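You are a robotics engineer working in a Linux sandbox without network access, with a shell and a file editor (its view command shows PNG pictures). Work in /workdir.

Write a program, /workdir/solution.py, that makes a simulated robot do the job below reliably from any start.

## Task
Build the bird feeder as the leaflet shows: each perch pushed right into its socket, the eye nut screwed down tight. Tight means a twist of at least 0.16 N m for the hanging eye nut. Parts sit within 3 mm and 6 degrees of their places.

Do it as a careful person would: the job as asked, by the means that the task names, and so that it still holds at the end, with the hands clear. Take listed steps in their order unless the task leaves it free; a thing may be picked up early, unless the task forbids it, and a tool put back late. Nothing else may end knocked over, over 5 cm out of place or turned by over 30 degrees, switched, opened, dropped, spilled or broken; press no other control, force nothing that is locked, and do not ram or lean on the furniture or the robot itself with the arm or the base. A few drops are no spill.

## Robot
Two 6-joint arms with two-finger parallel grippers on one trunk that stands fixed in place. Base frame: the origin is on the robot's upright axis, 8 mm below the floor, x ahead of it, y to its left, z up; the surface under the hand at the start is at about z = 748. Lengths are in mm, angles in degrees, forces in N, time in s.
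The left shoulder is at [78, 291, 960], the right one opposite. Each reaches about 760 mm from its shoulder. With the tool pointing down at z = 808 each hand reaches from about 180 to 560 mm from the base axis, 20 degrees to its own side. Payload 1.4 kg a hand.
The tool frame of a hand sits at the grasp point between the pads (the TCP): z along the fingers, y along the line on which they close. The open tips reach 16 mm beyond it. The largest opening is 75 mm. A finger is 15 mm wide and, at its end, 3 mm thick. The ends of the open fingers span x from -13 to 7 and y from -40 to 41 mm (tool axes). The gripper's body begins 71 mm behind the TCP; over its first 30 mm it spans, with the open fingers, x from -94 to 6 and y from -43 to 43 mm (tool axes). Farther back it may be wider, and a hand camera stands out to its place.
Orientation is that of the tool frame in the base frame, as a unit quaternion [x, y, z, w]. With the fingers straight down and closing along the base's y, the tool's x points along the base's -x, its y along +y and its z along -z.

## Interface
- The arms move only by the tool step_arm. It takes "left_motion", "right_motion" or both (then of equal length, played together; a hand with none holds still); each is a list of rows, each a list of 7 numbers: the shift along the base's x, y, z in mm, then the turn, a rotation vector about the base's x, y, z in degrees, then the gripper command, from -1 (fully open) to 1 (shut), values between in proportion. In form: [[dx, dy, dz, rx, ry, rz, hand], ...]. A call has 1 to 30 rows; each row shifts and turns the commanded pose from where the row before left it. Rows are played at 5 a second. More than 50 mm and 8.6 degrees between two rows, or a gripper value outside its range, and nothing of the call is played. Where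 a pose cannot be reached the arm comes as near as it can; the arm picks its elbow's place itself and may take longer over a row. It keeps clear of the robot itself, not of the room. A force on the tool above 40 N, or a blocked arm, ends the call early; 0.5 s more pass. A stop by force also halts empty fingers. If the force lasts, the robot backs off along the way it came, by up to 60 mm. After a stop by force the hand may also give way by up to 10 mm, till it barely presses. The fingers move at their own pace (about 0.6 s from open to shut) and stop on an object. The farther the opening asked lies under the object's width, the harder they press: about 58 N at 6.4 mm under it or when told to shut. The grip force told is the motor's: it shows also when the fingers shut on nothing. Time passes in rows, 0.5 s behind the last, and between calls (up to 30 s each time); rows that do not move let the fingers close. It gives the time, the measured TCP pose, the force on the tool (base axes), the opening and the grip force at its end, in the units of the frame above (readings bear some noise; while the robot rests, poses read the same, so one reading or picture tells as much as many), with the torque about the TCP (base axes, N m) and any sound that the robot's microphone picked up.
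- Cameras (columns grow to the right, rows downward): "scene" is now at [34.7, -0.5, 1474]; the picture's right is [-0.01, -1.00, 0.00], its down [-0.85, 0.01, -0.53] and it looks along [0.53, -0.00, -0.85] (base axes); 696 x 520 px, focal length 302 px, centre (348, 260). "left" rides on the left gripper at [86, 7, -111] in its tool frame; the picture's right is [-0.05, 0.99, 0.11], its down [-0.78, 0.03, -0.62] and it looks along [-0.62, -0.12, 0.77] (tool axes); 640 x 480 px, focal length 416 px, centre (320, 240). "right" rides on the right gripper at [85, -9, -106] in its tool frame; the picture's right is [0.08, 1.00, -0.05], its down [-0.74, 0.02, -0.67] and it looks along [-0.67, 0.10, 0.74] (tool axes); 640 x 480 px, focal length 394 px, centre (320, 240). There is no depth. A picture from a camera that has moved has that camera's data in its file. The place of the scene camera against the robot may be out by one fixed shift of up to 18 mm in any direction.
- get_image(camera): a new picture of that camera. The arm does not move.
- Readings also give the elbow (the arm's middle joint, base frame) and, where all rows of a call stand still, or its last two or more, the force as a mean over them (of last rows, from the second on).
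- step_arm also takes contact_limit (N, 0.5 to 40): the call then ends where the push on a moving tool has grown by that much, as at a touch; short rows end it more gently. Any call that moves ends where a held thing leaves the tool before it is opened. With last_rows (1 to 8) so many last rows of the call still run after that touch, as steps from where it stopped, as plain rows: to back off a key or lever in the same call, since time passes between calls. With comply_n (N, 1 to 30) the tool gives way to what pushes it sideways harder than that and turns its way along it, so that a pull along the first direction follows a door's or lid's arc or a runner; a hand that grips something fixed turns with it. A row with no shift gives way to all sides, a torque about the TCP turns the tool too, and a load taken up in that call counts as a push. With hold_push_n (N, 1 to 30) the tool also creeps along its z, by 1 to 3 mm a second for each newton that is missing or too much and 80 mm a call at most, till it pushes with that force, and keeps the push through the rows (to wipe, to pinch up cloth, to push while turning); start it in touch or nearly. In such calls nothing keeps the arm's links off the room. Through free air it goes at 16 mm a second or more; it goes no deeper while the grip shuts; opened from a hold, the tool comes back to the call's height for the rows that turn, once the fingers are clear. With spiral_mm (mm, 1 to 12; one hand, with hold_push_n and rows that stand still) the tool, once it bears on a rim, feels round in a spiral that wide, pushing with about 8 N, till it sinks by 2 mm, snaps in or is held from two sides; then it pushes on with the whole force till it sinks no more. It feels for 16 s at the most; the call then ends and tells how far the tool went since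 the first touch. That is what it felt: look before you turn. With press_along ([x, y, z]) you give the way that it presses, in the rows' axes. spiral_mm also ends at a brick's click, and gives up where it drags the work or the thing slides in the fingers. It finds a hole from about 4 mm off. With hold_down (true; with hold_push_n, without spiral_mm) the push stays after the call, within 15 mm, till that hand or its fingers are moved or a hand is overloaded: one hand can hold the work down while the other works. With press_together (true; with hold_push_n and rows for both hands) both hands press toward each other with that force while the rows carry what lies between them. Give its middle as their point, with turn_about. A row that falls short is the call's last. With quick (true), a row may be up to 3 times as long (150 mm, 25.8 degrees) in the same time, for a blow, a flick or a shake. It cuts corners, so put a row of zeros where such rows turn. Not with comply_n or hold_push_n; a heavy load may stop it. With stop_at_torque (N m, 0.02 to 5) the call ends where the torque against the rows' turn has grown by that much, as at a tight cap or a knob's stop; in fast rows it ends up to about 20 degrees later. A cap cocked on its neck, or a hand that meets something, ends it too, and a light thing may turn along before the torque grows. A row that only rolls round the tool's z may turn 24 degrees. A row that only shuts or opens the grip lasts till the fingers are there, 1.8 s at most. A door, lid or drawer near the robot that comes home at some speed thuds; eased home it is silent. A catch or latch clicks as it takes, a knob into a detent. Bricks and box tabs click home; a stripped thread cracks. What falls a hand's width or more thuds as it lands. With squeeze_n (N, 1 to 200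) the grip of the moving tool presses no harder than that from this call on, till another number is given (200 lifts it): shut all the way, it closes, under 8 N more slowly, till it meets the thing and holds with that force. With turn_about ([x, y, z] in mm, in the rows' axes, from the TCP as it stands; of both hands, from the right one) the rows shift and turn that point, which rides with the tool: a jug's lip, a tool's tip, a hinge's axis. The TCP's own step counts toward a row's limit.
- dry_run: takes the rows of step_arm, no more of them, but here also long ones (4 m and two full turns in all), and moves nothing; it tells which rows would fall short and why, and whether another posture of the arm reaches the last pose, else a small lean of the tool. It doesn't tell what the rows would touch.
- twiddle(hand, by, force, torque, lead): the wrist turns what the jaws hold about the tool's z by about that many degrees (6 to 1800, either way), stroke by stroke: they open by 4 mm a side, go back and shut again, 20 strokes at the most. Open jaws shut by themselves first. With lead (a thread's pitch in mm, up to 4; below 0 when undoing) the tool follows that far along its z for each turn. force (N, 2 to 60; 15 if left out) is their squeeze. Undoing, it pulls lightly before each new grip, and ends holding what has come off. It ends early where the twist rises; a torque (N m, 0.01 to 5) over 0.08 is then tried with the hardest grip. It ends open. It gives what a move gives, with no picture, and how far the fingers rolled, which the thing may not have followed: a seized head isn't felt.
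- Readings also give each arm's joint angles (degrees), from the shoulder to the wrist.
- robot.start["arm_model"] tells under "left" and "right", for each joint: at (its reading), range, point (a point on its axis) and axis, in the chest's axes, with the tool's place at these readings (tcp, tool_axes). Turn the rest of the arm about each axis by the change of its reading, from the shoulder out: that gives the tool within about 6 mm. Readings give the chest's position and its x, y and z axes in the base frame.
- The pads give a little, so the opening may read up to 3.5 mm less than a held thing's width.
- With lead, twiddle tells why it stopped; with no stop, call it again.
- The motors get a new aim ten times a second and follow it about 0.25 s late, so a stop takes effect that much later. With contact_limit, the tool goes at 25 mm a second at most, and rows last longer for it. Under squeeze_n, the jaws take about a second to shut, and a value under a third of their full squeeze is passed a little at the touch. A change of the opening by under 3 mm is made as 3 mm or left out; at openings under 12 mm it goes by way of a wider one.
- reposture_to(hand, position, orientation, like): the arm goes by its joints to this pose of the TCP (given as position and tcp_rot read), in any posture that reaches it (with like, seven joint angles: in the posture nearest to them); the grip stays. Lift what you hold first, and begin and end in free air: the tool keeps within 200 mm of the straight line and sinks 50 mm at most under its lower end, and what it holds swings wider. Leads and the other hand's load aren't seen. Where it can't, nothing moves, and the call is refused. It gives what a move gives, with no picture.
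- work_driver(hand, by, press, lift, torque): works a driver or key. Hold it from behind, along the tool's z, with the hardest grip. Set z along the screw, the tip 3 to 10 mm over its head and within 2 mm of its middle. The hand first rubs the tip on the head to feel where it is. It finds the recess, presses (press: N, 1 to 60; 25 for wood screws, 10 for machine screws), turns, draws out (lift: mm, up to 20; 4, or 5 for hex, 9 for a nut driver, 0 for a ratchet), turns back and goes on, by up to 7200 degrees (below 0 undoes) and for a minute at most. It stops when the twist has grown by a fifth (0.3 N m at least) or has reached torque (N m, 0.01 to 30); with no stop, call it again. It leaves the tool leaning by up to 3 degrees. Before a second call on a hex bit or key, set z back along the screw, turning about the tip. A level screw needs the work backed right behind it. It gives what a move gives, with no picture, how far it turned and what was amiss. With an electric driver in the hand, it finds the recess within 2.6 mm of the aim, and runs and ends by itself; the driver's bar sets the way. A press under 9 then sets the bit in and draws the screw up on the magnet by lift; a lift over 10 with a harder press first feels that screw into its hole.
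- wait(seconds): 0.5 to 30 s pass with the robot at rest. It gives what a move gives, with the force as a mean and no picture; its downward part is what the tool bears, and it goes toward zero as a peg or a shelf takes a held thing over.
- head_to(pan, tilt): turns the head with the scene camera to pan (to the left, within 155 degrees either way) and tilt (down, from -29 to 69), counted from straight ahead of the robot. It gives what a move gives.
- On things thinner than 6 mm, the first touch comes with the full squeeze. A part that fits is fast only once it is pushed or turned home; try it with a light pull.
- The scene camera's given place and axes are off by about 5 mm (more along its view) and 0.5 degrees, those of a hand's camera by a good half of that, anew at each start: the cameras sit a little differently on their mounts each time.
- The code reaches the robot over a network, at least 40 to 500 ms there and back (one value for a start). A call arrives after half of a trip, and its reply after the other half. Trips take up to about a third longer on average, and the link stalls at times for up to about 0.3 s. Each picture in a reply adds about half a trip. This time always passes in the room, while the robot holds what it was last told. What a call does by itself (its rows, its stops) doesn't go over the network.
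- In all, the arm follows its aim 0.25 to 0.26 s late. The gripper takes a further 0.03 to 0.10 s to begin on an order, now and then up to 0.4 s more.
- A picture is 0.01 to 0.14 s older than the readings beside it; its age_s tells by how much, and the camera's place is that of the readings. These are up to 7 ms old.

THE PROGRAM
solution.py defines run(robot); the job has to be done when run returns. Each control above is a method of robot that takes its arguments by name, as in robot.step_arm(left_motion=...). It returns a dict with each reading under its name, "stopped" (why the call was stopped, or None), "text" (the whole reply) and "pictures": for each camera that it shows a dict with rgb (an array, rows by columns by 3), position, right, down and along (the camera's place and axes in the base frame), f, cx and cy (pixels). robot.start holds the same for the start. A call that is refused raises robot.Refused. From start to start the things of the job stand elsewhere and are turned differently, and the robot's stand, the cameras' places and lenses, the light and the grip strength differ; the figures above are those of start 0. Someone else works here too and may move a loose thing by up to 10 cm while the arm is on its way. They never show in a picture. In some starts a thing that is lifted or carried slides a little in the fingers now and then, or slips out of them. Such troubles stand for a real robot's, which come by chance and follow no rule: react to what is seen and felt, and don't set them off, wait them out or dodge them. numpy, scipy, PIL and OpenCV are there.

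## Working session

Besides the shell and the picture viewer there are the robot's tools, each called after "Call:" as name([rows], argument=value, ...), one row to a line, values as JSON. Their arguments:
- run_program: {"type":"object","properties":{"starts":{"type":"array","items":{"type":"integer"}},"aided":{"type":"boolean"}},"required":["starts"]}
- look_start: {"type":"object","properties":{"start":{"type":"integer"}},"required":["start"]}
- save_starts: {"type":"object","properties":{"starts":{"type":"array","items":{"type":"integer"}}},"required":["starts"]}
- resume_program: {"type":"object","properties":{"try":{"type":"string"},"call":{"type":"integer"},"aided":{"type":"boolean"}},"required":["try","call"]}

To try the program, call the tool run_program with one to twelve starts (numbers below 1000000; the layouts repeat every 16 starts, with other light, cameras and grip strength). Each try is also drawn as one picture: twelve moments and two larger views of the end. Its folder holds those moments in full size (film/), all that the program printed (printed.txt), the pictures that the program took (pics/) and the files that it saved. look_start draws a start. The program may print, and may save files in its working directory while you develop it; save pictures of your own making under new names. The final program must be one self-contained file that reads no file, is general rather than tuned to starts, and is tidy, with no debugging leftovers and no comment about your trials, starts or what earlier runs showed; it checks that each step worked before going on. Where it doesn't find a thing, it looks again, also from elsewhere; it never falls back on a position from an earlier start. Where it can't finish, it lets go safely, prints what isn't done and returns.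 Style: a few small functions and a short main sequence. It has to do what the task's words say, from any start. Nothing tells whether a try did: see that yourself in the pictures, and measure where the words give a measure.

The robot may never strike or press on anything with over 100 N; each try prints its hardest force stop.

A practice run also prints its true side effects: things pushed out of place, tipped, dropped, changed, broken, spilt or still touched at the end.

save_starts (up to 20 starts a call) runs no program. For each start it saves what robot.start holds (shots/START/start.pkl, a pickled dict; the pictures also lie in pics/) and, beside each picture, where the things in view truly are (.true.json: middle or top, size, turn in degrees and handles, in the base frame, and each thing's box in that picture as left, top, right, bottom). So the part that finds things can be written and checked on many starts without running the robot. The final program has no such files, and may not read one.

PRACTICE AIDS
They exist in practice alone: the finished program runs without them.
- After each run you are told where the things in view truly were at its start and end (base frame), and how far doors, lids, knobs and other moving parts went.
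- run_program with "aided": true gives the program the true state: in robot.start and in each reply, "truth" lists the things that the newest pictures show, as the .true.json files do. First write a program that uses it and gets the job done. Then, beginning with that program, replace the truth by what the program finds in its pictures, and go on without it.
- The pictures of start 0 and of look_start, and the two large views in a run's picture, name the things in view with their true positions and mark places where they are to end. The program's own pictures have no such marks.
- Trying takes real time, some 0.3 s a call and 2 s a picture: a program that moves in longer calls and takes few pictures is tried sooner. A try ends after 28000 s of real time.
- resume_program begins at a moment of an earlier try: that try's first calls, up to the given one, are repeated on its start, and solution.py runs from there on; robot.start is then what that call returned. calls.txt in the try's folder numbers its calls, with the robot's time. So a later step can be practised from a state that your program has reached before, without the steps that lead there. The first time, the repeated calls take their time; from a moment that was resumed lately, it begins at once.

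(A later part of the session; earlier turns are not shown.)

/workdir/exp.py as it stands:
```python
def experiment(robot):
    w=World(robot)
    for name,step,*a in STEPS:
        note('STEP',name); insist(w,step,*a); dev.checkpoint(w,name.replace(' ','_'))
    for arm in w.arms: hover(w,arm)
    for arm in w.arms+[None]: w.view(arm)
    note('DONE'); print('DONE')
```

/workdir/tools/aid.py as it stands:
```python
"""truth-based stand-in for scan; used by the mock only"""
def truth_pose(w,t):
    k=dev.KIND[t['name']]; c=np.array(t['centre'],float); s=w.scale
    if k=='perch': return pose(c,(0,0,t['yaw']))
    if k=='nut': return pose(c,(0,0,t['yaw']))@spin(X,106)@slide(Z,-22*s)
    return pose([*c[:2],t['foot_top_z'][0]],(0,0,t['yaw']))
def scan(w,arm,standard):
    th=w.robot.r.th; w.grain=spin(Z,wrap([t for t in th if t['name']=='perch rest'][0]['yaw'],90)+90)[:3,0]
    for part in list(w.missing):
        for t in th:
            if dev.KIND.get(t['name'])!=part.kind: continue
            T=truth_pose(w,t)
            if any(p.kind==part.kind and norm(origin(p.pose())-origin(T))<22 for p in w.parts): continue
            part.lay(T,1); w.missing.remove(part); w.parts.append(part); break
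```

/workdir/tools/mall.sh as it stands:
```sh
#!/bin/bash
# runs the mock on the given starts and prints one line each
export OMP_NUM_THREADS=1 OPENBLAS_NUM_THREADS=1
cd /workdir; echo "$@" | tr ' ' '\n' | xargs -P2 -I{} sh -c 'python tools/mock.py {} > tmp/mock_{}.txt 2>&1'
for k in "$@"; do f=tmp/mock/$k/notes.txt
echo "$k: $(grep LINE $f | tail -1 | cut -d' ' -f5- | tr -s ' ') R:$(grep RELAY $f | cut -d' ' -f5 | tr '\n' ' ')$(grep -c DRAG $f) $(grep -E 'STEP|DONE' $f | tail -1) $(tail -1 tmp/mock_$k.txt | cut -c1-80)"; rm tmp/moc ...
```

```bash
cd /workdir && cat src/h_handling.py src/i_stack.py
```

```text
# ---------------------------------------------------------------- taking and placing parts

# How a part is held: the fingertips' height, how much higher they may be at full stretch, how deep they reach past
# its axis, its width, the jaws' opening around it, its weight, and how far the fingers lean while it is built in.
Hold = namedtuple("Hold", "height headroom depth width opening weight pitches", defaults=[(46, 52, 55, 58, 61, 64)])
HOLDS = {
    "base": Hold(35, 0, 11, 6, 30, 0, (58, 61, 64)),
    "cone": Hold(20.5, 8, 11, 15, 35, 0.3),
    "ring": Hold(32, 8, 15, 58, 75, 1.6),
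    "tube": Hold(28, 11, 15, 58, 75, 0.45),
    "lid": Hold(13.5, 3.5, 10, 18, 38, 0.5),
    "roof": Hold(23, 5, 11, 23, 43, 0.8),
    "nut": Hold(3.5, 0, 8, 20, 62, 0.6, (60, 68, 76)),
    "perch": Hold(0, 0, 6.5, 8, 19, 0.05, (16, 24, 32, 40)),
}
# The turns of a part that make no difference to its place.
TURNS = {kind: spin(Z, np.arange(0, 360, 10)) for kind in SHAPES} | {
    "ring": spin(Z, (0, 180)), "perch": (spin(X, np.arange(0, 360, 15))[:, None] @ spin(Z, (0, 180))).reshape(-1, 4, 4)}
IN_HAND = np.array([1.3, 1.3, 1.3, 2.5, 2.5, 2.5])


def backed(tools, length):
    return tools @ slide(Z, -length)


def raised(tools, height):
    return slide(Z, height) @ tools


def poised(kind, tools):
    """The tool poses from which the last stretch to these grips begins."""
    if kind != "perch":
        return backed(tools, 22)
    return pose(14 * unit(Z - tools[..., 2:3, 1] * tools[..., :3, 1])) @ tools


def carrying(arm, place):
    """The tool pose at which the arm's load is at this place."""
    return place @ inv(arm.load.local())


def crossing(heading, pitch, height, depth):
    """Tool poses whose fingers cross a part's z axis at this height and end so deep behind it."""
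    return slide(Z, height) @ aimed(heading, pitch) @ slide(Z, depth - 16)


def upright_grips(heading, pitch, height, depth):
    """Like crossing, for the height of the fingers' lowest corner."""
    return crossing(heading, pitch, height + depth * np.cos(pitch * RAD) + 5.5 * np.sin(pitch * RAD), depth)


def building_grips(world, kind):
    """Tool poses in a part's frame: a row for each of its turns, a column for each style of grip."""
    height, depth = HOLDS[kind].height * world.scale, HOLDS[kind].depth
    offset, pitch = grid({"ring": np.arange(-90, 90, 10), "perch": (-16, -11, -5)}.get(kind, [0]), HOLDS[kind].pitches)
    if kind == "perch":
        return TURNS[kind][:, None] @ slide(X, offset) @ crossing(0, pitch, height, depth)
    return TURNS[kind][:, None] @ (crossing if kind == "nut" else upright_grips)(offset, pitch, height, depth)


def carrying_grips(world, kind, stretched):
    """Tool poses in the frame of a part that is only to be shifted; stretched ones are less sure but reach farther."""
    if kind == "nut":
        heading, pitch = grid((-15, 0, 15, 75, 105, 165, 180, 195, 255, 285) if stretched else (90, 270), (0, 20, 35, 45, 50))
        middle = slide(Y, (-22 + 14 * abs(np.sin(heading * RAD))) * world.scale)
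        return inv(lying(world, kind)) @ middle @ upright_grips(heading, pitch, 1, 8)
    if kind == "perch":
        return crossing(*grid((0, 180), (0, 20, 40)), 0, 7)
    hold = HOLDS[kind]
    height, depth = (hold.height + hold.headroom, 6) if stretched else (hold.height, hold.depth)
    return upright_grips(*grid(np.arange(0, 360, 10), (0, 20, 40, 52, 58, 63, 67)), height * world.scale, depth)


def lying(world, kind):
    """The pose of a part that rests on the table at its origin."""
    return pose((0, 0, 13.9 * world.scale), 106 * X) if kind == "nut" else slide(Z, 4 * world.scale * (kind == "perch"))


def scenery(world, *ignore):
    """Points on everything but the arms and the ignored parts."""
    return np.vstack([part.cloud() for part in world.parts if part not in ignore] + [world.fixtures])


def taking_ease(world, arm, part, place, grips):
    tools = place @ grips
    stages = [tools, poised(part.kind, tools), backed(tools, 70), raised(tools, 45)]
    return ease(world, arm, stages, scenery(world, part), HOLDS[part.kind].opening)


def placing_poses(stages, grips):
    """The tool poses that take a part through its stages and then leave it."""
    return [stage @ grips for stage in stages] + [backed(stages[-1] @ grips, 70)]


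def wanted_grips(world, arm, kind, stages, points):
    """The grips with which an arm can take a part through these stages, and how easily."""
    grips = building_grips(world, kind)
    worth = ease(world, arm, placing_poses(stages, grips.reshape(-1, 4, 4)), points, HOLDS[kind].opening)
    worth = worth.reshape(len(grips), -1).max(0)
    return grips[:, worth > 0].reshape(-1, 4, 4), np.tile(worth[worth > 0], len(grips))


def best_turn(world, arm, stages, grip, points):
    """The turn of the load with which it goes through its stages most easily."""
    turns = TURNS[arm.load.kind]
    return turns[ease(world, arm, placing_poses(stages, turns @ grip), points, HOLDS[arm.load.kind].opening).argmax()]


def best_grip(world, part, place, wanted):
    """Score, arm and grip for taking a part from a place. wanted gives each arm's grips and their worth."""
    best = 0, None, None
    for arm, (grips, worth) in wanted.items():
        if len(grips):
            if part.kind == "perch" and origin(place)[2] < world.level + 9:
                grips = backed(grips, 5.6 / np.maximum(-(place @ grips)[:, 2, 2], 0.6))
            taking = taking_ease(world, arm, part, place, grips)
            score = np.minimum(taking, worth) + 0.1 * (taking + worth) * (np.minimum(taking, worth) > 0)
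            if score.max() > best[0]:
                best = score.max(), arm, grips[score.argmax()]
    return best


def free_places(world, part, count):
    """Some poses in which the part could lie on the table, well away from everything else."""
    spots = box(np.arange(240, 700, 10), np.arange(-500, 501, 10), [0])
    radius = np.ptp(CLOUDS[part.kind], axis=0).max() / 2
    gaps = cKDTree(scenery(world, part)[:, :2]).query(spots[:, :2])[0] - radius
    spots = spots[(gaps > 22) & (((spots + Z) @ world.area.T).max(1) < -radius / 2)]
    if not len(spots):
        return []
    yaws = np.outer(world.rng.uniform(0, 360, count), Z)
    return world.table.pose() @ pose(world.rng.choice(spots, count), yaws) @ lying(world, part.kind)


def clasp(world, arm, part, grip, squeeze):
    """Shuts the jaws on a part; grip is the tool's pose in the part's frame."""
    arm.grip, loose = HOLDS[part.kind].opening, part in world.loose()
    travel(world, arm, arm.solve(backed(part.pose() @ grip, 70))[0])
    if loose:
        part.scatter(2, 4)
    view = world.view(arm)
    if (fit_all(view, world.parts)[part] or 0) < 0.55 and loose:
        world.lose(part)
        detect(view, part, 1.8)
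        raise Trouble(f"the {part.kind} is not where it was")
    settle(world, arm, poised(part.kind, part.pose() @ grip), 3)
    look(world, arm, [part])
    reached = settle(world, arm, part.pose() @ grip) < 4.5
    if reached:
        on_table = apply(arm.pose(), FINGER[0].corners)[:, 2].min() < world.level + 3
        if on_table:
            bear(world, {arm: -2 * Z}, 2)
        set_jaws(world, arm, 0, squeeze_n=squeeze)
        if on_table:
            bear(world, {arm: 0}, 2)
    note("grip", part.kind, arm.opening, difference(part.pose() @ grip, arm.pose()))
    if not reached or arm.opening < HOLDS[part.kind].width * world.scale - 4:
        let_go(world, arm, part.kind)
        if loose:
            world.lose(part)
        raise Trouble(f"the jaws missed the {part.kind}")


def let_go(world, arm, kind):
    arm.lag.carry(0)
    bear(world, {arm: 0}, 3)
    set_jaws(world, arm, HOLDS[kind].opening)
    glide(world, arm, backed(arm.pose(), 70))


def grasp(world, arm, part, grip):
    """Takes hold of a part in order to move it."""
    tool = part.pose() @ grip
    make_way(world, world.other(arm), body_cloud(arm, [tool, backed(tool, 70), raised(tool, 45)]))
    clasp(world, arm, part, grip, 40 if part.kind == "perch" else 25)
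    part.put(arm, part.pose(), IN_HAND)
    arm.load = part
    arm.lag.carry(HOLDS[part.kind].weight)
    centre_load(arm)


def lift(world, arm):
    """Draws the load out of a socket, up off the rod, or just clear of the table."""
    offset = origin(arm.load.pose()) - world.stack[0].point(0, 0, ROD_TOP + 25)
    if arm.load.kind == "perch" and norm(offset[:2]) < 95 and origin(arm.load.pose())[2] > world.level + 12:
        glide(world, arm, slide(unit(offset * (1, 1, 0)), 100 - norm(offset[:2])) @ arm.pose(), 4)
    if offset[2] < 0:
        glide(world, arm, raised(arm.pose(), -offset[2] if norm(offset[:2]) < 25 else 45))


def centre_load(arm):
    """Tells the belief that the jaws keep the axis of their load in the plane midway between them."""
    local, axis = arm.load.local(), X if arm.load.kind == "perch" else Z
    points = np.outer(origin(inv(local)) @ axis + np.array([-30, 30]), axis)
    jacobian = np.zeros((2, len(arm.belief.mean)))
    jacobian[:, arm.load.index] = np.c_[[local[1, :3]] * 2, np.cross(points, local[1, :3]) * RAD]
    arm.belief.observe(jacobian, -apply(local, points)[:, 1], (1, 1))


def release(world, arm, place, parent=None, spread=None):
    """Lets go of the load, which is then at about this place, on another part or on the table."""
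    part, arm.load = arm.load, None
    if parent:
        part.put(parent, place, spread)
    else:
        part.lay(place, 3)
    let_go(world, arm, part.kind)


def set_down(world, arm, place):
    """Puts the load down at a place on the table."""
    make_way(world, world.other(arm), body_cloud(arm, [carrying(arm, place), backed(carrying(arm, place), 70)]))
    travel(world, arm, arm.solve(carrying(arm, raised(place, 45)))[0])
    look(world, arm)
    glide(world, arm, carrying(arm, raised(place, -2)), 5)
    release(world, arm, place)
    look(world, arm)


def relay(world, part, rating):
    """Carries a part to the place on the table that rating likes best."""
    for stretched in (False, True):
        grips = carrying_grips(world, part.kind, stretched)
        scores = {arm: taking_ease(world, arm, part, part.pose(), grips) for arm in world.arms}
        if np.max(list(scores.values())) > 0:
            break
    takers = {arm: (grips[score > 0], score[score > 0]) for arm, score in scores.items()}
    plans = []
    for place in free_places(world, part, 150):
        score, arm, grip = best_grip(world, part, place, takers)
        if score > 0:
            plans.append((min(score + 5, rating(place)), arm, grip, place))
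        if sum(plan[0] > 1 for plan in plans) > 8:
            break
    score, arm, grip, place = max(plans, key=lambda plan: plan[0], default=[0] * 4)
    if score <= 0:
        raise Trouble(f"there is no way to shift the {part.kind}")
    note("RELAY", part.kind, score, arm.name, origin(place), azimuth(place[:3, 0]), len(plans))
    grasp(world, arm, part, grip)
    lift(world, arm)
    set_down(world, arm, place)


def fetch(world, part, wanted):
    """Gets a part into a hand by one of the wanted grips, by way of another place if need be."""
    for _ in range(3):
        score, arm, grip = best_grip(world, part, part.pose(), wanted)
        if score > 0:
            note("FETCH", part.kind, score, arm.name, azimuth((part.pose() @ grip)[:3, 2]), np.arccos(-grip[2, 2]) / RAD)
            grasp(world, arm, part, grip)
            lift(world, arm)
            return arm, grip
        relay(world, part, lambda place: best_grip(world, part, place, wanted)[0])
    raise Trouble(f"the {part.kind} cannot be taken the right way")


def watch(world, arm):
    """Looks with both hands at the feeder, and at the load, which may have slid."""

    def unsettle(doubt):
        arm.load.loosen(doubt * IN_HAND)
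        centre_load(arm)

    views = [world.view(eye) for eye in (arm, world.other(arm))]
    if not seek_stack(world, views):
        raise Trouble("the feeder is not where it was")
    seek(views[::-1] if arm.load.kind == "perch" else views, [arm.load], unsettle, (0.3, 2, 5))
    note("watch", world.belief.mean[arm.load.index])


def line_up(world, arm, place, lead, way, tolerance):
    """Brings the load to 5 mm short of place(), until its lead point is seen to lie on the line along way."""
    for attempt in range(6):
        settle(world, arm, carrying(arm, slide(way, -5) @ place()), 1.3)
        watch(world, arm)
        miss = apply(place(), lead) - apply(arm.load.pose(), lead)
        note("line up", miss)
        if norm(np.cross(miss, way)) < tolerance * (1 + attempt / 4):
            break


def enter(world, arm, place, lead, way, tolerance):
    """Feels the load, lead point first, into an opening that it meets at place() on its way."""

    def depth():
        return (apply(arm.load.pose(), lead) - apply(place(), lead)) @ way

    for attempt in range(5):
        line_up(world, arm, place, lead, way, tolerance)
        settle(world, arm, carrying(arm, slide(way, 2.5) @ place()), tries=1)
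        note("thrust", depth())
        bear(world, {arm: 2 * way}, 3)
        for radius in (2, 4):
            note("pressed", depth())
            if depth() < 4:
                stir(world, arm, way, radius)
        bear(world, {arm: 0}, 2)
        note("entered", depth(), apply(arm.load.pose(), lead) - apply(place(), lead))
        if depth() > 3.3:
            watch(world, arm)
            if depth() > 2.5 and norm(np.cross(apply(arm.load.pose(), lead) - apply(place(), lead), way)) < 5:
                return
        glide(world, arm, slide(way, -6 - depth()) @ arm.pose(), 4)
        world.stack[0].scatter(0.5)
        watch(world, arm)
    raise Trouble(f"the {arm.load.kind} does not go in")


# ---------------------------------------------------------------- the stack on the rod

# The height of each part's foot in the stack; for the nut, where its thread begins.
SEATS = (0, 3.9, 4.7, 55.9, 99.3, 150.5, 192.8, 199.3, ROD_TOP - 8)
# Where the narrow bores begin over the foot, and how deep the wide parts reach into each other.
BORES, SPIGOT = {"cone": 0, "lid": 0, "roof": 19.9, "nut": 0}, 6.5
ON_ROD = np.array([0.5, 0.5, 3, 2, 2, 3])


def on_rod(world, height):
    return pose(origin(world.stack[0].pose()) + height * world.scale * Z, world.line * Z)


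def rod_stages(world, kind):
    """The next part's poses on its way from over the rod down to where it is let go."""
    heights = np.linspace(ROD_TOP + 28 - BORES.get(kind, 0), SEATS[len(world.stack)] + 4 * (kind == "nut"), 4)
    return [on_rod(world, height) for height in heights]


def attend(world, arm, target, tools):
    """Goes to the first of the tool poses and lets the other arm watch the target from the side."""
    keep_out = body_cloud(arm, tools)
    make_way(world, world.other(arm), keep_out)
    travel(world, arm, arm.solve(tools[0])[0])
    stand_by(world, world.other(arm), target, azimuth(target - origin(tools[-1] @ arm.camera_mount)), keep_out)


def station(world, arm, height, turn):
    """The load's pose at a height on the rod, provided that the hand can still take it all the way down."""
    lowest = carrying(arm, rod_stages(world, arm.load.kind)[-1] @ turn)
    if ease(world, arm, [lowest[None]], scenery(world, arm.load), arm.opening) < -0.5 - 1.5 * world.retries:
        raise Trouble(f"the {arm.load.kind} has slid too far in the fingers")
    return on_rod(world, height) @ turn


def thread(world, part):
    """Fetches a part, takes it over the rod and sets it on the stack."""
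    kind, seat, stages, points = part.kind, SEATS[len(world.stack)], rod_stages(world, part.kind), scenery(world, part)
    arm, grip = fetch(world, part, {arm: wanted_grips(world, arm, kind, stages, points) for arm in world.arms})
    turn = best_turn(world, arm, stages, grip, points)
    focus = origin(on_rod(world, ROD_TOP - 10 if kind in BORES else seat + 15))
    attend(world, arm, focus, placing_poses(rod_stages(world, kind), turn @ inv(part.local())))
    watch(world, arm)
    if kind not in BORES:
        glide(world, arm, carrying(arm, station(world, arm, seat + 45, turn)), 15)
        watch(world, arm)
    meeting = ROD_TOP - BORES[kind] if kind in BORES else seat + SPIGOT
    enter(world, arm, lambda: station(world, arm, meeting, turn), BORES.get(kind, 0) * Z, -Z, 1.2)
    if kind != "nut":
        if kind in BORES:
            glide(world, arm, carrying(arm, station(world, arm, seat + 10, turn)), 15)
        glide(world, arm, carrying(arm, station(world, arm, seat - 2, turn)), 3)
        bear(world, {arm: -2 * Z}, 3)
        note("seat", difference(part.pose(), on_rod(world, seat) @ turn))
    release(world, arm, on_rod(world, seat) @ turn, world.stack[0], ON_ROD)
    world.stack[0].scatter(1)


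def accept(world, part):
    """Looks whether a part on the rod is on its seat, and if so counts it to the stack."""
    seat, views = SEATS[len(world.stack)], [world.view(eye) for eye in world.arms]
    seek_stack(world, views)
    if not seek(views, [part], lambda doubt: part.loosen(doubt * ON_ROD), (0, 3, 8)):
        world.lose(part)
        raise Trouble(f"the {part.kind} is not on the rod")
    local = inv(on_rod(world, seat)) @ part.pose()
    excess, lean, yaw = local[2, 3] - 4 * (part.kind == "nut"), np.arccos(min(local[2, 2], 1)) / RAD, azimuth(local[:3, 0])
    note("PLACED", part.kind, origin(local), lean, yaw)
    if excess > 2 + 0.4 * world.retries or lean > 4 + world.retries or part.kind == "ring" and abs(wrap(yaw, 180)) > 7:
        return False
    part.put(world.stack[0], raised(on_rod(world, seat), local[2, 3]) @ spin(Z, yaw), (0.6, 0.6, 0.5, 0.2, 0.2, 2))
    world.stack.append(part)
    return True


def stack(world, kind):
    """Adds the next part to the stack. One that was left on the rod in a mishap is looked at first."""
    base = world.stack[0]
    begun = [part for part in world.parts if part.parent is base and part not in world.stack]
    part = min(begun or world.loose(kind), key=lambda part: norm(origin(part.pose()) - origin(base.pose())))
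    if begun:
        for arm in world.arms:
            stand_by(world, arm, part.point(0, 0, 15), 0)
        if accept(world, part):
            return
    thread(world, part)
    if not accept(world, part):
        raise Trouble(f"the {kind} is not on its seat")
```

```bash
cd /workdir && cat src/j_perch.py src/k_nut.py src/m_survey.py src/z_main.py
```

```text
# ---------------------------------------------------------------- the perches

PERCH_SEAT, PERCH_TRAVEL = 63.7, 19.3
HOLD_DOWN, FIRM_PUSH = 12, 12
RING_PLAY = (0.5, 0.5, 0.2, 0.5, 0.5, 2.5)


def in_socket(world, ring, short=0):
    """The pose of a perch that points at the ring pose from its -x side and is so far short of its seat."""
    return ring @ pose(np.array([-PERCH_SEAT - short, 0, SOCKET_HEIGHT]) * world.scale)


def socket_stages(world, ring):
    return [raised(in_socket(world, ring, 40), 20), in_socket(world, ring, 30), in_socket(world, ring)]


def best_hold(world, arm, ring, points):
    """Score and grip for holding a ring pose away from its -x side, but so that the camera still sees that side."""
    grips = building_grips(world, "ring")[1]
    grips = grips[abs(azimuth(grips[:, :3, 2])) < 145]
    scores = ease(world, arm, placing_poses([ring], grips), points, WIDE_OPEN)
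    best = (np.minimum(scores, 6) * (100 - abs(abs(azimuth(grips[:, :3, 2])) - 132)) + scores).argmax()
    return scores[best], grips[best]


def plan_perch(world, ring, points):
    """Score, pushing arm, its wanted grips, the other's hold and all obstacles, for the -x socket of a ring pose."""
    plans = [(0, None, None, None, None)]
    for arm in world.arms:
        score, hold = best_hold(world, world.other(arm), ring, points)
        if score > 0:
            crowd = np.vstack([points, body_cloud(world.other(arm), [ring @ hold]), apply(ring, CLOUDS["ring"] * world.scale)])
            grips, worth = wanted_grips(world, arm, "perch", socket_stages(world, ring), crowd)
            plans.append((min(score, worth.max(initial=0)), arm, {arm: (grips, worth)}, hold, crowd))
    return max(plans, key=lambda plan: plan[0])


def line_ease(world, line, points):
    """How easily all four perches can be pushed in if they lie along this line."""
    score = 99
    for seat, side in zip(*grid((SEATS[2], SEATS[4]), (0, 180))):
        if score > 0:
            score = min(score, plan_perch(world, on_rod(world, seat) @ spin(Z, line + side - world.line), points)[0])
    return score


def choose_line(world):
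    """Settles along which line the perches will lie, and makes room for the hands if there is none."""
    lines = np.arange(0, 180, 10)
    for attempt in range(8):
        scores = np.array([line_ease(world, line, scenery(world, *world.loose("cone"))) for line in lines])
        world.line = lines[(scores * (4 + (np.roll(scores, 1) > 0) + (np.roll(scores, -1) > 0))).argmax()]
        note("LINE", world.line, scores.round().astype(int))
        if scores.max() > 2 / (1 + attempt) and plan_strokes(world, origin(on_rod(world, SEATS[-1])))[0] > 4:
            return
        make_room(world)
    raise Trouble("there is no room for the perches")


def make_room(world):
    """Drags the base to where both arms reach it, or else shifts the part that is nearest to it."""
    base = world.stack[0]
    here, shifts = origin(base.pose()) * (1, 1, 0), box(np.arange(-100, 101, 10), np.arange(-100, 101, 10), [0])
    gaps = cKDTree(scenery(world, *world.stack)[:, :2]).query(np.linspace(here + 0 * shifts, here + shifts, 6)[..., :2])[0]
    ranges = np.max([norm((here + shifts - origin(arm.mount))[:, :2], axis=1) for arm in world.arms], 0)
    costs = np.maximum(ranges, 660) + 0.1 * norm(shifts, axis=1) + 9 * np.maximum(95 - gaps[1:].min(0), 0)
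    costs += 9 * np.maximum(((here + shifts + Z) @ world.area.T).max(1), 0)
    if len(world.stack) == 1 and costs.min() < costs[len(costs) // 2] - 20:
        drag_base(world, shifts[costs.argmin()])
    else:
        nearest = min(world.loose(*set(KIT) - {"perch"}), key=lambda part: norm((part.cloud() - here)[:, :2], axis=1).min())
        relay(world, nearest, lambda place: norm((origin(place) - here)[:2]) / 20 - 12)


def drag_base(world, shift):
    base, grips = world.stack[0], building_grips(world, "base").reshape(-1, 4, 4)
    goal = pose(shift) @ base.pose()
    wanted = {arm: (grips, taking_ease(world, arm, base, goal, grips)) for arm in world.arms}
    score, arm, grip = best_grip(world, base, base.pose(), wanted)
    if score <= 0:
        raise Trouble("the base cannot be taken")
    note("DRAG", shift, score, arm.name)
    grasp(world, arm, base, grip)
    tool = pose(shift) @ arm.pose()
    bear(world, {arm: 3 * unit(shift)}, 2)
    glide(world, arm, tool, pace=6)
    bear(world, {arm: 0}, 2)
    note("dragged", difference(goal, base.pose()))
    release(world, arm, pose(np.r_[origin(base.pose())[:2], world.level]))
    look(world, arm)


def claim(world, perch, mine, theirs):
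    """High for a perch that is easy to take with my grips and hard to take with the other arm's."""
    own, other = (best_grip(world, perch, perch.pose(), wanted)[0] for wanted in (mine, theirs))
    return 3 * min(own, 3) + 0.2 * own - min(other, 5)


def facing(world, side):
    """The pose of the uppermost ring, turned so that one or the other socket lies on its -x side."""
    return world.stack[-1].pose() @ spin(Z, side)


def shortfall(world, side, perch):
    """By how much a perch stands farther out of a socket than it should."""
    return -(inv(in_socket(world, facing(world, side))) @ perch.pose())[0, 3]


def offer_perch(world, side, arm, wanted, crowd):
    """Brings a loose perch before a socket, and tells how it is turned."""
    holder = world.other(arm)
    perch = max(world.loose("perch"), key=lambda perch: claim(world, perch, wanted, {holder: wanted[arm]}))
    grip = fetch(world, perch, wanted)[1]
    stages = socket_stages(world, facing(world, side))
    turn = best_turn(world, arm, stages, grip, crowd)
    tools = placing_poses(stages, turn @ inv(perch.local()))
    make_way(world, holder, body_cloud(arm, tools))
    travel(world, arm, arm.solve(tools[0])[0])
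    look(world, arm, world.stack)
    return turn


def retake_perch(world, side, arm, wanted, perch):
    """Takes hold of a perch that sticks in its socket, and tells how it is turned."""
    score, _, grip = best_grip(world, perch, perch.pose(), wanted)
    if score <= 0:
        raise Trouble("a perch cannot be taken again")
    grasp(world, arm, perch, grip)
    local = inv(in_socket(world, facing(world, side))) @ perch.pose()
    return max(TURNS["perch"], key=lambda turn: (turn * local).sum())


def push_home(world, side, arm, turn):
    """Slides the perch down its socket and pushes it firmly home, shaking it so that it doesn't jam."""
    holder, way = world.other(arm), facing(world, side)[:3, 0]
    bear(world, {arm: 2 * way, holder: -6 * Z - 3 * way}, 3)
    glide(world, arm, carrying(arm, in_socket(world, facing(world, side)) @ turn), 4)
    note("slid", origin(inv(in_socket(world, facing(world, side))) @ arm.load.pose()))
    for _ in range(3):
        bear(world, {arm: FIRM_PUSH * way, holder: -HOLD_DOWN * Z - FIRM_PUSH * way}, 20, arm)
        note("pushed", origin(inv(in_socket(world, facing(world, side))) @ arm.load.pose()), norm(arm.force))
        bear(world, {arm: 0, holder: 0})
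        note("relaxed", origin(inv(in_socket(world, facing(world, side))) @ arm.load.pose()))
        if shortfall(world, side, arm.load) < 1:
            break


def inspect_perch(world, side, arm, perch):
    """Measures from the side how deep a perch sits."""
    world.stack[0].scatter(2)
    world.stack[-1].loosen(RING_PLAY)
    seen = look(world, world.other(arm), world.stack + [perch])[perch]
    note("oblique", shortfall(world, side, perch))
    stand_by(world, arm, origin(perch.pose()), azimuth(perch.pose()[:3, 0]))
    if not (look(world, arm, world.stack + [perch])[perch] or seen):
        world.lose(perch)
        raise Trouble("a perch is not in its socket")
    note("PERCHED", shortfall(world, side, perch), azimuth(world.stack[-1].pose()[:3, 0]))
    if shortfall(world, side, perch) > 1.3 + 0.6 * world.retries:
        raise Trouble("a perch is not home")


def fit_perch(world, side):
    """Pushes a perch into one socket of the uppermost ring, which the other hand holds against the push."""
    ring = world.stack[-1]
    begun = [part for part in world.parts if part.parent is ring and shortfall(world, side, part) > -PERCH_SEAT]
    score, arm, wanted, hold, crowd = plan_perch(world, facing(world, side), scenery(world, ring, *begun))
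    if score <= 0:
        raise Trouble("there is no room to push a perch in")
    note("PERCH", side, score, arm.name)
    turn = retake_perch(world, side, arm, wanted, *begun) if begun else offer_perch(world, side, arm, wanted, crowd)
    perch, holder = arm.load, world.other(arm)
    clasp(world, holder, ring, spin(Z, side) @ hold, 40)
    world.stack[0].scatter(0.5)
    ring.loosen(RING_PLAY)
    perch.loosen(IN_HAND)
    watch(world, arm)
    if not begun:
        glide(world, arm, carrying(arm, in_socket(world, facing(world, side), PERCH_TRAVEL + 10) @ turn), 8)
        watch(world, arm)
        enter(world, arm, lambda: in_socket(world, facing(world, side), PERCH_TRAVEL - 1) @ turn,
              turn[0, :3] * PERCH_HALF * world.scale, facing(world, side)[:3, 0], 1.2)
    push_home(world, side, arm, turn)
    release(world, arm, in_socket(world, facing(world, side)), ring, (4, 0.6, 0.6, 0, 1.5, 1.5))
    let_go(world, holder, "ring")
    inspect_perch(world, side, arm, perch)


def true_up(world):
    """Turns the upper ring until its perches lie over the lower ones."""
    lower, upper = world.stack[2], world.stack[4]
    for _ in range(4):
        error = wrap(azimuth(lower.pose()[:3, 0]) - azimuth(upper.pose()[:3, 0]), 180)
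        note("TRUE UP", error)
        if abs(error) < 2:
            return
        grips = building_grips(world, "ring").reshape(-1, 4, 4)
        _, arm, grip = best_grip(world, upper, upper.pose(), {arm: (grips, 12) for arm in world.arms})
        make_way(world, world.other(arm), body_cloud(arm, placing_poses([upper.pose()], grip)))
        clasp(world, arm, upper, grip, 25)
        glide(world, arm, upper.pose() @ spin(Z, error) @ inv(upper.pose()) @ arm.pose())
        upper.put(world.stack[0], upper.pose() @ spin(Z, error), (0.6, 0.6, 0.5, 0.2, 0.2, 3))
        lower.loosen((0, 0, 0, 0, 0, 2))
        let_go(world, arm, "ring")
        look(world, arm)
    raise Trouble("the perches are not in one line")


# ---------------------------------------------------------------- the eye nut

ROOF_TOP, EYE_OPENING, STROKE, NUT_PRESS, TIGHT = 35.4, 50, 102, 17, 0.16


def on_eye(foot, heading):
    """Tool poses that have the eye of a nut with this foot between the jaws."""
    return pose(foot) @ crossing(heading, 76, 30, 13)


def plan_strokes(world, foot):
    """Score, arm and first heading for the easiest clockwise stroke."""
    headings, plans = np.arange(-180, 180, 6), []
    for arm in world.arms:
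        stages = placing_poses([np.eye(4)], on_eye(foot, headings))
        scores = ease(world, arm, stages, scenery(world, *world.stack[len(SEATS) - 1:]), EYE_OPENING)
        scores = np.min([np.roll(scores, shift) for shift in range(STROKE // 6 + 1)], 0)
        plans.append((scores.max(), arm, headings[scores.argmax()]))
    note("STROKES", np.array([plan[::2] for plan in plans]).ravel())
    return max(plans, key=lambda plan: plan[0])


def is_tight(twists):
    """Whether the last readings exceed the twist asked for beyond doubt; the early ones show the joints' friction."""
    excess = np.array(twists) - np.clip(np.median(twists[:max(len(twists) - 8, 4)]), 0.05, 0.14)
    return excess[-8:].sum() > 8 * TIGHT or excess[-3:].sum() > 3 * (TIGHT + 0.13)


def firm_stroke(world, arm, start, end, twists):
    """Turns in short steps and reads the twist after each. The push keeps the base from turning along."""
    width = arm.opening
    bear(world, {arm: -NUT_PRESS * Z})
    for heading in np.linspace(start, end, int((start - end) / 7) + 2)[1:]:
        reply = glide(world, arm, on_eye(origin(world.stack[-1].pose()), heading))
        twists.append(arm.twist(reply))
        note("twist", heading, twists[-1], arm.opening, reply[arm.name + "_torque"][2], np.array(reply[arm.name + "_contact_force"]))
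        if is_tight(twists) or arm.opening < width - 1.5:
            break
    bear(world, {arm: 0})


def stroke(world, arm, first, twists):
    """Turns the eye by one stroke, gripping its faces or else its rim; with twists, firmly.

    The jaws come at the rim a little late, so that it can only slip forward."""
    nut = world.stack[-1]
    behind = (first - azimuth(nut.pose()[:3, 0])) % 180
    start = first - behind * (behind < 80)
    settle(world, arm, on_eye(origin(nut.pose()), start))
    set_jaws(world, arm, 0, squeeze_n=20 if twists is None else 200)
    note("STROKE", behind, arm.opening)
    if arm.opening < 3:
        raise Trouble("the jaws missed the eye")
    if twists is None:
        bear(world, {arm: -1.5 * Z}, 1)
        glide(world, arm, on_eye(origin(nut.pose()), first - STROKE))
        bear(world, {arm: 0}, 1)
    else:
        firm_stroke(world, arm, start, first - STROKE, twists)
    yaw = azimuth(arm.pose()[:3, 2]) - STROKE * (arm.opening > 15)
    nut.put(world.stack[0], pose(nut.point(0, 0, -0.25), yaw * Z), (0.3, 0.3, 0.5, 0.2, 0.2, 2))
    set_jaws(world, arm, EYE_OPENING)


def nut_gap(world):
    """Measures how far the nut stands over the roof."""
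    base, roof, nut = world.stack[0], *world.stack[-2:]
    if not seek([world.view(eye) for eye in world.arms], [roof, nut], base.scatter, (1, 8)):
        raise Trouble("the nut is not where it was")
    note("gap", nut.point(0, 0, 0)[2] - roof.point(0, 0, ROOF_TOP)[2])
    return nut.point(0, 0, 0)[2] - roof.point(0, 0, ROOF_TOP)[2]


def screw_down(world):
    """Runs the nut down in light strokes and tightens it in firm ones."""
    foot = origin(world.stack[-1].pose())
    score, arm, first = plan_strokes(world, foot)
    if score <= 0:
        raise Trouble("the nut is out of reach")
    arm.grip, twists = EYE_OPENING, []
    attend(world, arm, foot, [backed(on_eye(foot, first - 30), 70), *on_eye(foot, first - STROKE * np.array([0, 1, 0.5]))])
    for _ in range(18):
        if nut_gap(world) < 1.3:
            break
        stroke(world, arm, first, None)
    for _ in range(9):
        stroke(world, arm, first, twists)
        if nut_gap(world) < 1.6 and is_tight(twists):
            return glide(world, arm, backed(arm.pose(), 70))
    raise Trouble("the nut does not get tight")

# ---------------------------------------------------------------- looking round

LOOKOUTS = [(-28, 370), (-35, 220), (5, 370), (10, 220), (35, 220)]


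def scan(world, arm, standard):
    """Checks the known parts in a new picture and searches it for the missing ones."""
    view = world.view(arm)
    if world.stack:
        seek_stack(world, [view], (0, 12, 50))
    shares = fit_all(view, world.parts)
    patches = Scan(view)
    for part in world.loose():
        presence = patches.presence(part)
        if presence is not None and shares[part] is not None and (presence < 0.15 or shares[part] < 0.6):
            note("LOST", part.kind, presence, shares[part], origin(part.pose()))
            world.lose(part)
    for part in sorted(world.missing, key=lambda part: KIT.index(part.kind)):
        detect(view, part, standard)


def survey(world, thorough):
    """Looks with the head, then with the hands from above: everywhere, or until nothing is missing."""
    for standard in (1.85, 1.65, 1.45):
        for arm in world.arms:
            hover(world, arm)
        for pan in (0, 28, -28):
            world.call("head_to", pan=pan, tilt=56)
            scan(world, None, standard)
        for arm in world.arms:
            for lookout in LOOKOUTS:
                if thorough or world.missing:
                    hover(world, arm, *lookout)
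                    scan(world, arm, standard)
            hover(world, arm)
        if not world.missing:
            return
        thorough = False
    raise Trouble(f"a {world.missing[0].kind} is nowhere to be seen")


def map_room(world):
    """Takes the space among the parts as free table, and fences off what lies beyond it and the perches' rest."""
    centres = np.array([origin(part.pose())[:2] for part in world.parts], np.float32)
    world.area = ConvexHull(centres).equations
    frame = pose(world.level * Z, wrap(azimuth(world.grain) + 90, 180) * Z)
    spread = apply(inv(frame), scenery(world)[:-len(world.fixtures)])
    (near, right, _), (far, left, _) = spread.min(0) - (0, 250, 0), spread.max(0) + (60, 250, 0)
    heights = np.arange(0, 241, 40)
    fence = np.vstack([box([far], np.arange(right, left, 30), heights), box(np.arange(near, far, 30), (right, left), heights)])
    perches = np.array([perch.pose() for perch in world.loose("perch")])
    yaws = azimuth(perches[:, :3, 0])
    rest = pose(np.r_[origin(perches).mean(0)[:2], world.level], (yaws[0] + np.median(wrap(yaws - yaws[0], 180))) * Z)
    rails = box((-30, -24, 24, 30), np.arange(-78, 79, 4), [15.5])
    world.fixtures = np.vstack([PLATFORM, apply(frame, fence), apply(rest, rails)])
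    world.stack = world.loose("base")
    note("ROOM", azimuth(frame[:3, 0]), world.scale, world.level)


# ---------------------------------------------------------------- the job

def put_aside(world, arm):
    """Puts the load down at a free place."""
    part, grips = arm.load, {arm: (inv(arm.load.local())[None], 12)}
    set_down(world, arm, max(free_places(world, part, 150), key=lambda place: best_grip(world, part, raised(place, 4), grips)[0]))


def free_hands(world):
    """Takes both hands off the feeder. A load that has slipped out is missing, or else has fallen down the rod."""
    bear(world, {arm: 0 for arm in world.arms})
    for arm in sorted(world.arms, key=lambda arm: not arm.load):
        part, arm.lag = arm.load, Lag()
        if part in world.stack:
            release(world, arm, pose(np.r_[origin(part.pose())[:2], world.level]))
        elif part and arm.opening > 3:
            lift(world, arm)
        elif part:
            arm.load, seat = None, on_rod(world, SEATS[len(world.stack)])
            if norm((origin(part.pose()) - origin(seat))[:2]) > 25 or part.kind == "perch":
                world.lose(part)
            part.put(world.stack[0], pose(origin(seat), azimuth(part.pose()[:3, 0]) * Z), ON_ROD)
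        if not arm.load and not arm.grip:
            set_jaws(world, arm, min(arm.opening + 30, WIDE_OPEN))
            glide(world, arm, backed(arm.pose(), 70))


def recover(world):
    """Finds again whatever has gone astray, and empties both hands."""
    free_hands(world)
    survey(world, False)
    for arm in world.arms:
        if arm.load:
            put_aside(world, arm)


def insist(world, step, *arguments):
    """Does one step of the job, and starts it afresh after a mishap."""
    for world.retries in range(6):
        try:
            if world.retries:
                recover(world)
            return step(world, *arguments)
        except Trouble as trouble:
            note("TROUBLE", trouble)
            last = trouble
    raise last


STEPS = [
    ("finding the parts", survey, True),
    ("mapping the table", map_room),
    ("making room round the base", choose_line),
    ("cone", stack, "cone"),
    ("lower ring", stack, "ring"),
    ("first perch", fit_perch, 0),
    ("second perch", fit_perch, 180),
    ("lower tube", stack, "tube"),
    ("upper ring", stack, "ring"),
    ("third perch", fit_perch, 0),
    ("fourth perch", fit_perch, 180),
    ("lining up the perches", true_up),
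    ("upper tube", stack, "tube"),
    ("lid", stack, "lid"),
    ("roof", stack, "roof"),
    ("eye nut", stack, "nut"),
    ("tightening the nut", screw_down),
]
```

```bash
cd /workdir && cat tools/mock.py; tools/mall.sh 0 1 2 3
```

```text
"""kinematic stand-in for the robot; python tools/mock.py [start] runs exp.py against it"""
import sys,pickle,os,numpy as np; sys.path.insert(0,'/workdir/tools')
import dev
from scipy.spatial.transform import Rotation
class Mock:
    class Refused(Exception): pass
    def __init__(s,S,start): s.S=S; s.start=pickle.load(open(f'/workdir/shots/{start}/start.pkl','rb')); s.w=None; s.t=0; s.q={}; s.th=dev.things(start); s.tq=0
    def reply(s):
        r=dict(s.start,t=s.t,stopped=None,text='t',pictures={},truth=s.th)
        for a in s.w.arms:
            T=s.S.link_frames(a.mount,s.q.get(a.name,a.joints))[-1]; r[a.name+'_position']=T[:3,3].tolist(); r[a.name+'_tcp_rot']=Rotation.from_matrix(T[:3,:3]).as_quat().tolist(); r[a.name+'_grip_width']=a.grip if a.grip>0 else s.width(a)
        if any(a.force[2]<-14 for a in s.w.arms): s.tq+=1
        r['left_torque']=r['right_torque']=[0,0,.1+.04*max(0,s.tq-30)]
        return r
    def width(s,a):
        p=a.load or getattr(a,'target',None)
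        return dict(base=6,perch=7,nut=19,cone=14,ring=57,tube=57,lid=17,roof=22)[p.kind]*s.w.scale if len(s.w.stack)<9 else 6
    def step_arm(s,**k):
        S=s.S
        for a in s.w.arms:
            rows=k.get(a.name+'_motion')
            if not rows: continue
            rows=np.array(rows); assert len(rows)<=30 and np.linalg.norm(rows[:,:3],axis=1).max()<50 and np.linalg.norm(rows[:,3:6],axis=1).max()<8.6
            T=s.aims.setdefault(a.name,a.reading(s.start)); q=s.q.get(a.name,a.joints)
            for row in rows:
                T=S.nudged(T,row[:6]); c=S.joint_angles(a.mount,T)[0]
                q=np.clip(q,c-a.lag.predict(q,np.ones(6)),c-a.lag.predict(q,-np.ones(6)))
            if len(rows)>3 and (rows[-2,:6]@rows[-1,:6]<0) and (rows[-2,:6]@rows[-3,:6]<0): q=c-a.lag.predict(q,0)
            s.aims[a.name]=T; s.q[a.name]=q
        s.t+=len(k.get('left_motion') or k['right_motion'])*.2+.7; return s.reply()
    aims=None
    def dry_run(s,**k): return dict(text="ok")
    def wait(s,**k): return s.reply()
    def head_to(s,**k): return s.reply()
    def get_image(s,camera):
        p=dict(s.start['pictures'][camera]); s.t+=.3
        for a in s.w.arms:
            if a.name==camera:
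                T=s.S.link_frames(a.mount,a.joints)[-1]@a.camera_mount; p.update(position=T[:3,3],right=T[:3,0],down=T[:3,1],along=T[:3,2])
        return dict(s.reply(),pictures={camera:p})
def setup(start,quiet=False):
    S=dev.load(); m=Mock(S,start); m.aims={}; S.dev=dev
    call=S.World.call; view=S.World.view
    def c(w,*a,**k): m.w=w; return call(w,*a,**k)
    def v(w,*a,**k): m.w=w; return view(w,*a,**k)
    S.yielding=lambda q,f:0*q; S.enter=lambda w,a,place,lead,way,tol:S.settle(w,a,S.carrying(a,S.slide(way,5)@place()))
    clasp=S.clasp
    def cl(w,a,p,*x): a.target=p; return clasp(w,a,p,*x)
    S.clasp=cl
    init=S.World.__init__
    def i(w,r):
        init(w,r); b=[t for t in m.th if t['name']=='feeder base'][0]; w.belief.mean[w.growth]=b['size'][2]/247-1; w.belief.mean[w.table.index[2]]=b['foot_top_z'][0]-745
    S.World.__init__=i; S.View.__init__=lambda v,w,p,c:setattr(v,'world',w)
    S.World.call,S.World.view=c,v; S.fit=lambda *a,**k:1.; exec(open('/workdir/tools/aid.py').read(),S.__dict__)
    os.makedirs(f'/workdir/tmp/mock/{start}',exist_ok=True); os.chdir(f'/workdir/tmp/mock/{start}')
    for f in ('notes.txt','log.pkl'):
        if os.path.exists(f): os.remove(f)
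    return S,m
if __name__=='__main__':
    S,m=setup(int(sys.argv[1]) if len(sys.argv)>1 else 3)
    dev.checkpoint=lambda *a,**k:None
    exec(compile(open('/workdir/exp.py').read(),'/workdir/exp.py','exec'),S.__dict__)
    try: S.experiment(dev.rig(S,m,False))
    finally: print(''.join(l[:170].rstrip()+'\n' for l in open('notes.txt').readlines() if 'look' not in l)[-int(os.environ.get('N',1500)):])
0: 90 [3 3 1 0 0 0 2 1 5 6 5 0 0 0 0 3 2 2] R:0 [17 t37 w4] STEP cone TypeError: can't multiply sequence by non-int of type 'numpy.bool'
1: 100 [3 3 3 3 3 0 0 4 7 4 7 7 5 3 3 3 3 3] R:0 [17 t37 w6] STEP cone TypeError: can't multiply sequence by non-int of type 'numpy.bool'
2: 10 [3 3 3 0 0 0 0 2 2 0 0 0 0 2 0 1 2 3] R:0 [17 t37 w4] STEP cone TypeError: can't multiply sequence by non-int of type 'numpy.bool'
3: 100 [2 3 0 0 0 0 0 3 4 4 6 6 3 1 0 1 2 2] R:0 [17 t36 w5] STEP cone TypeError: can't multiply sequence by non-int of type 'numpy.bool'
```

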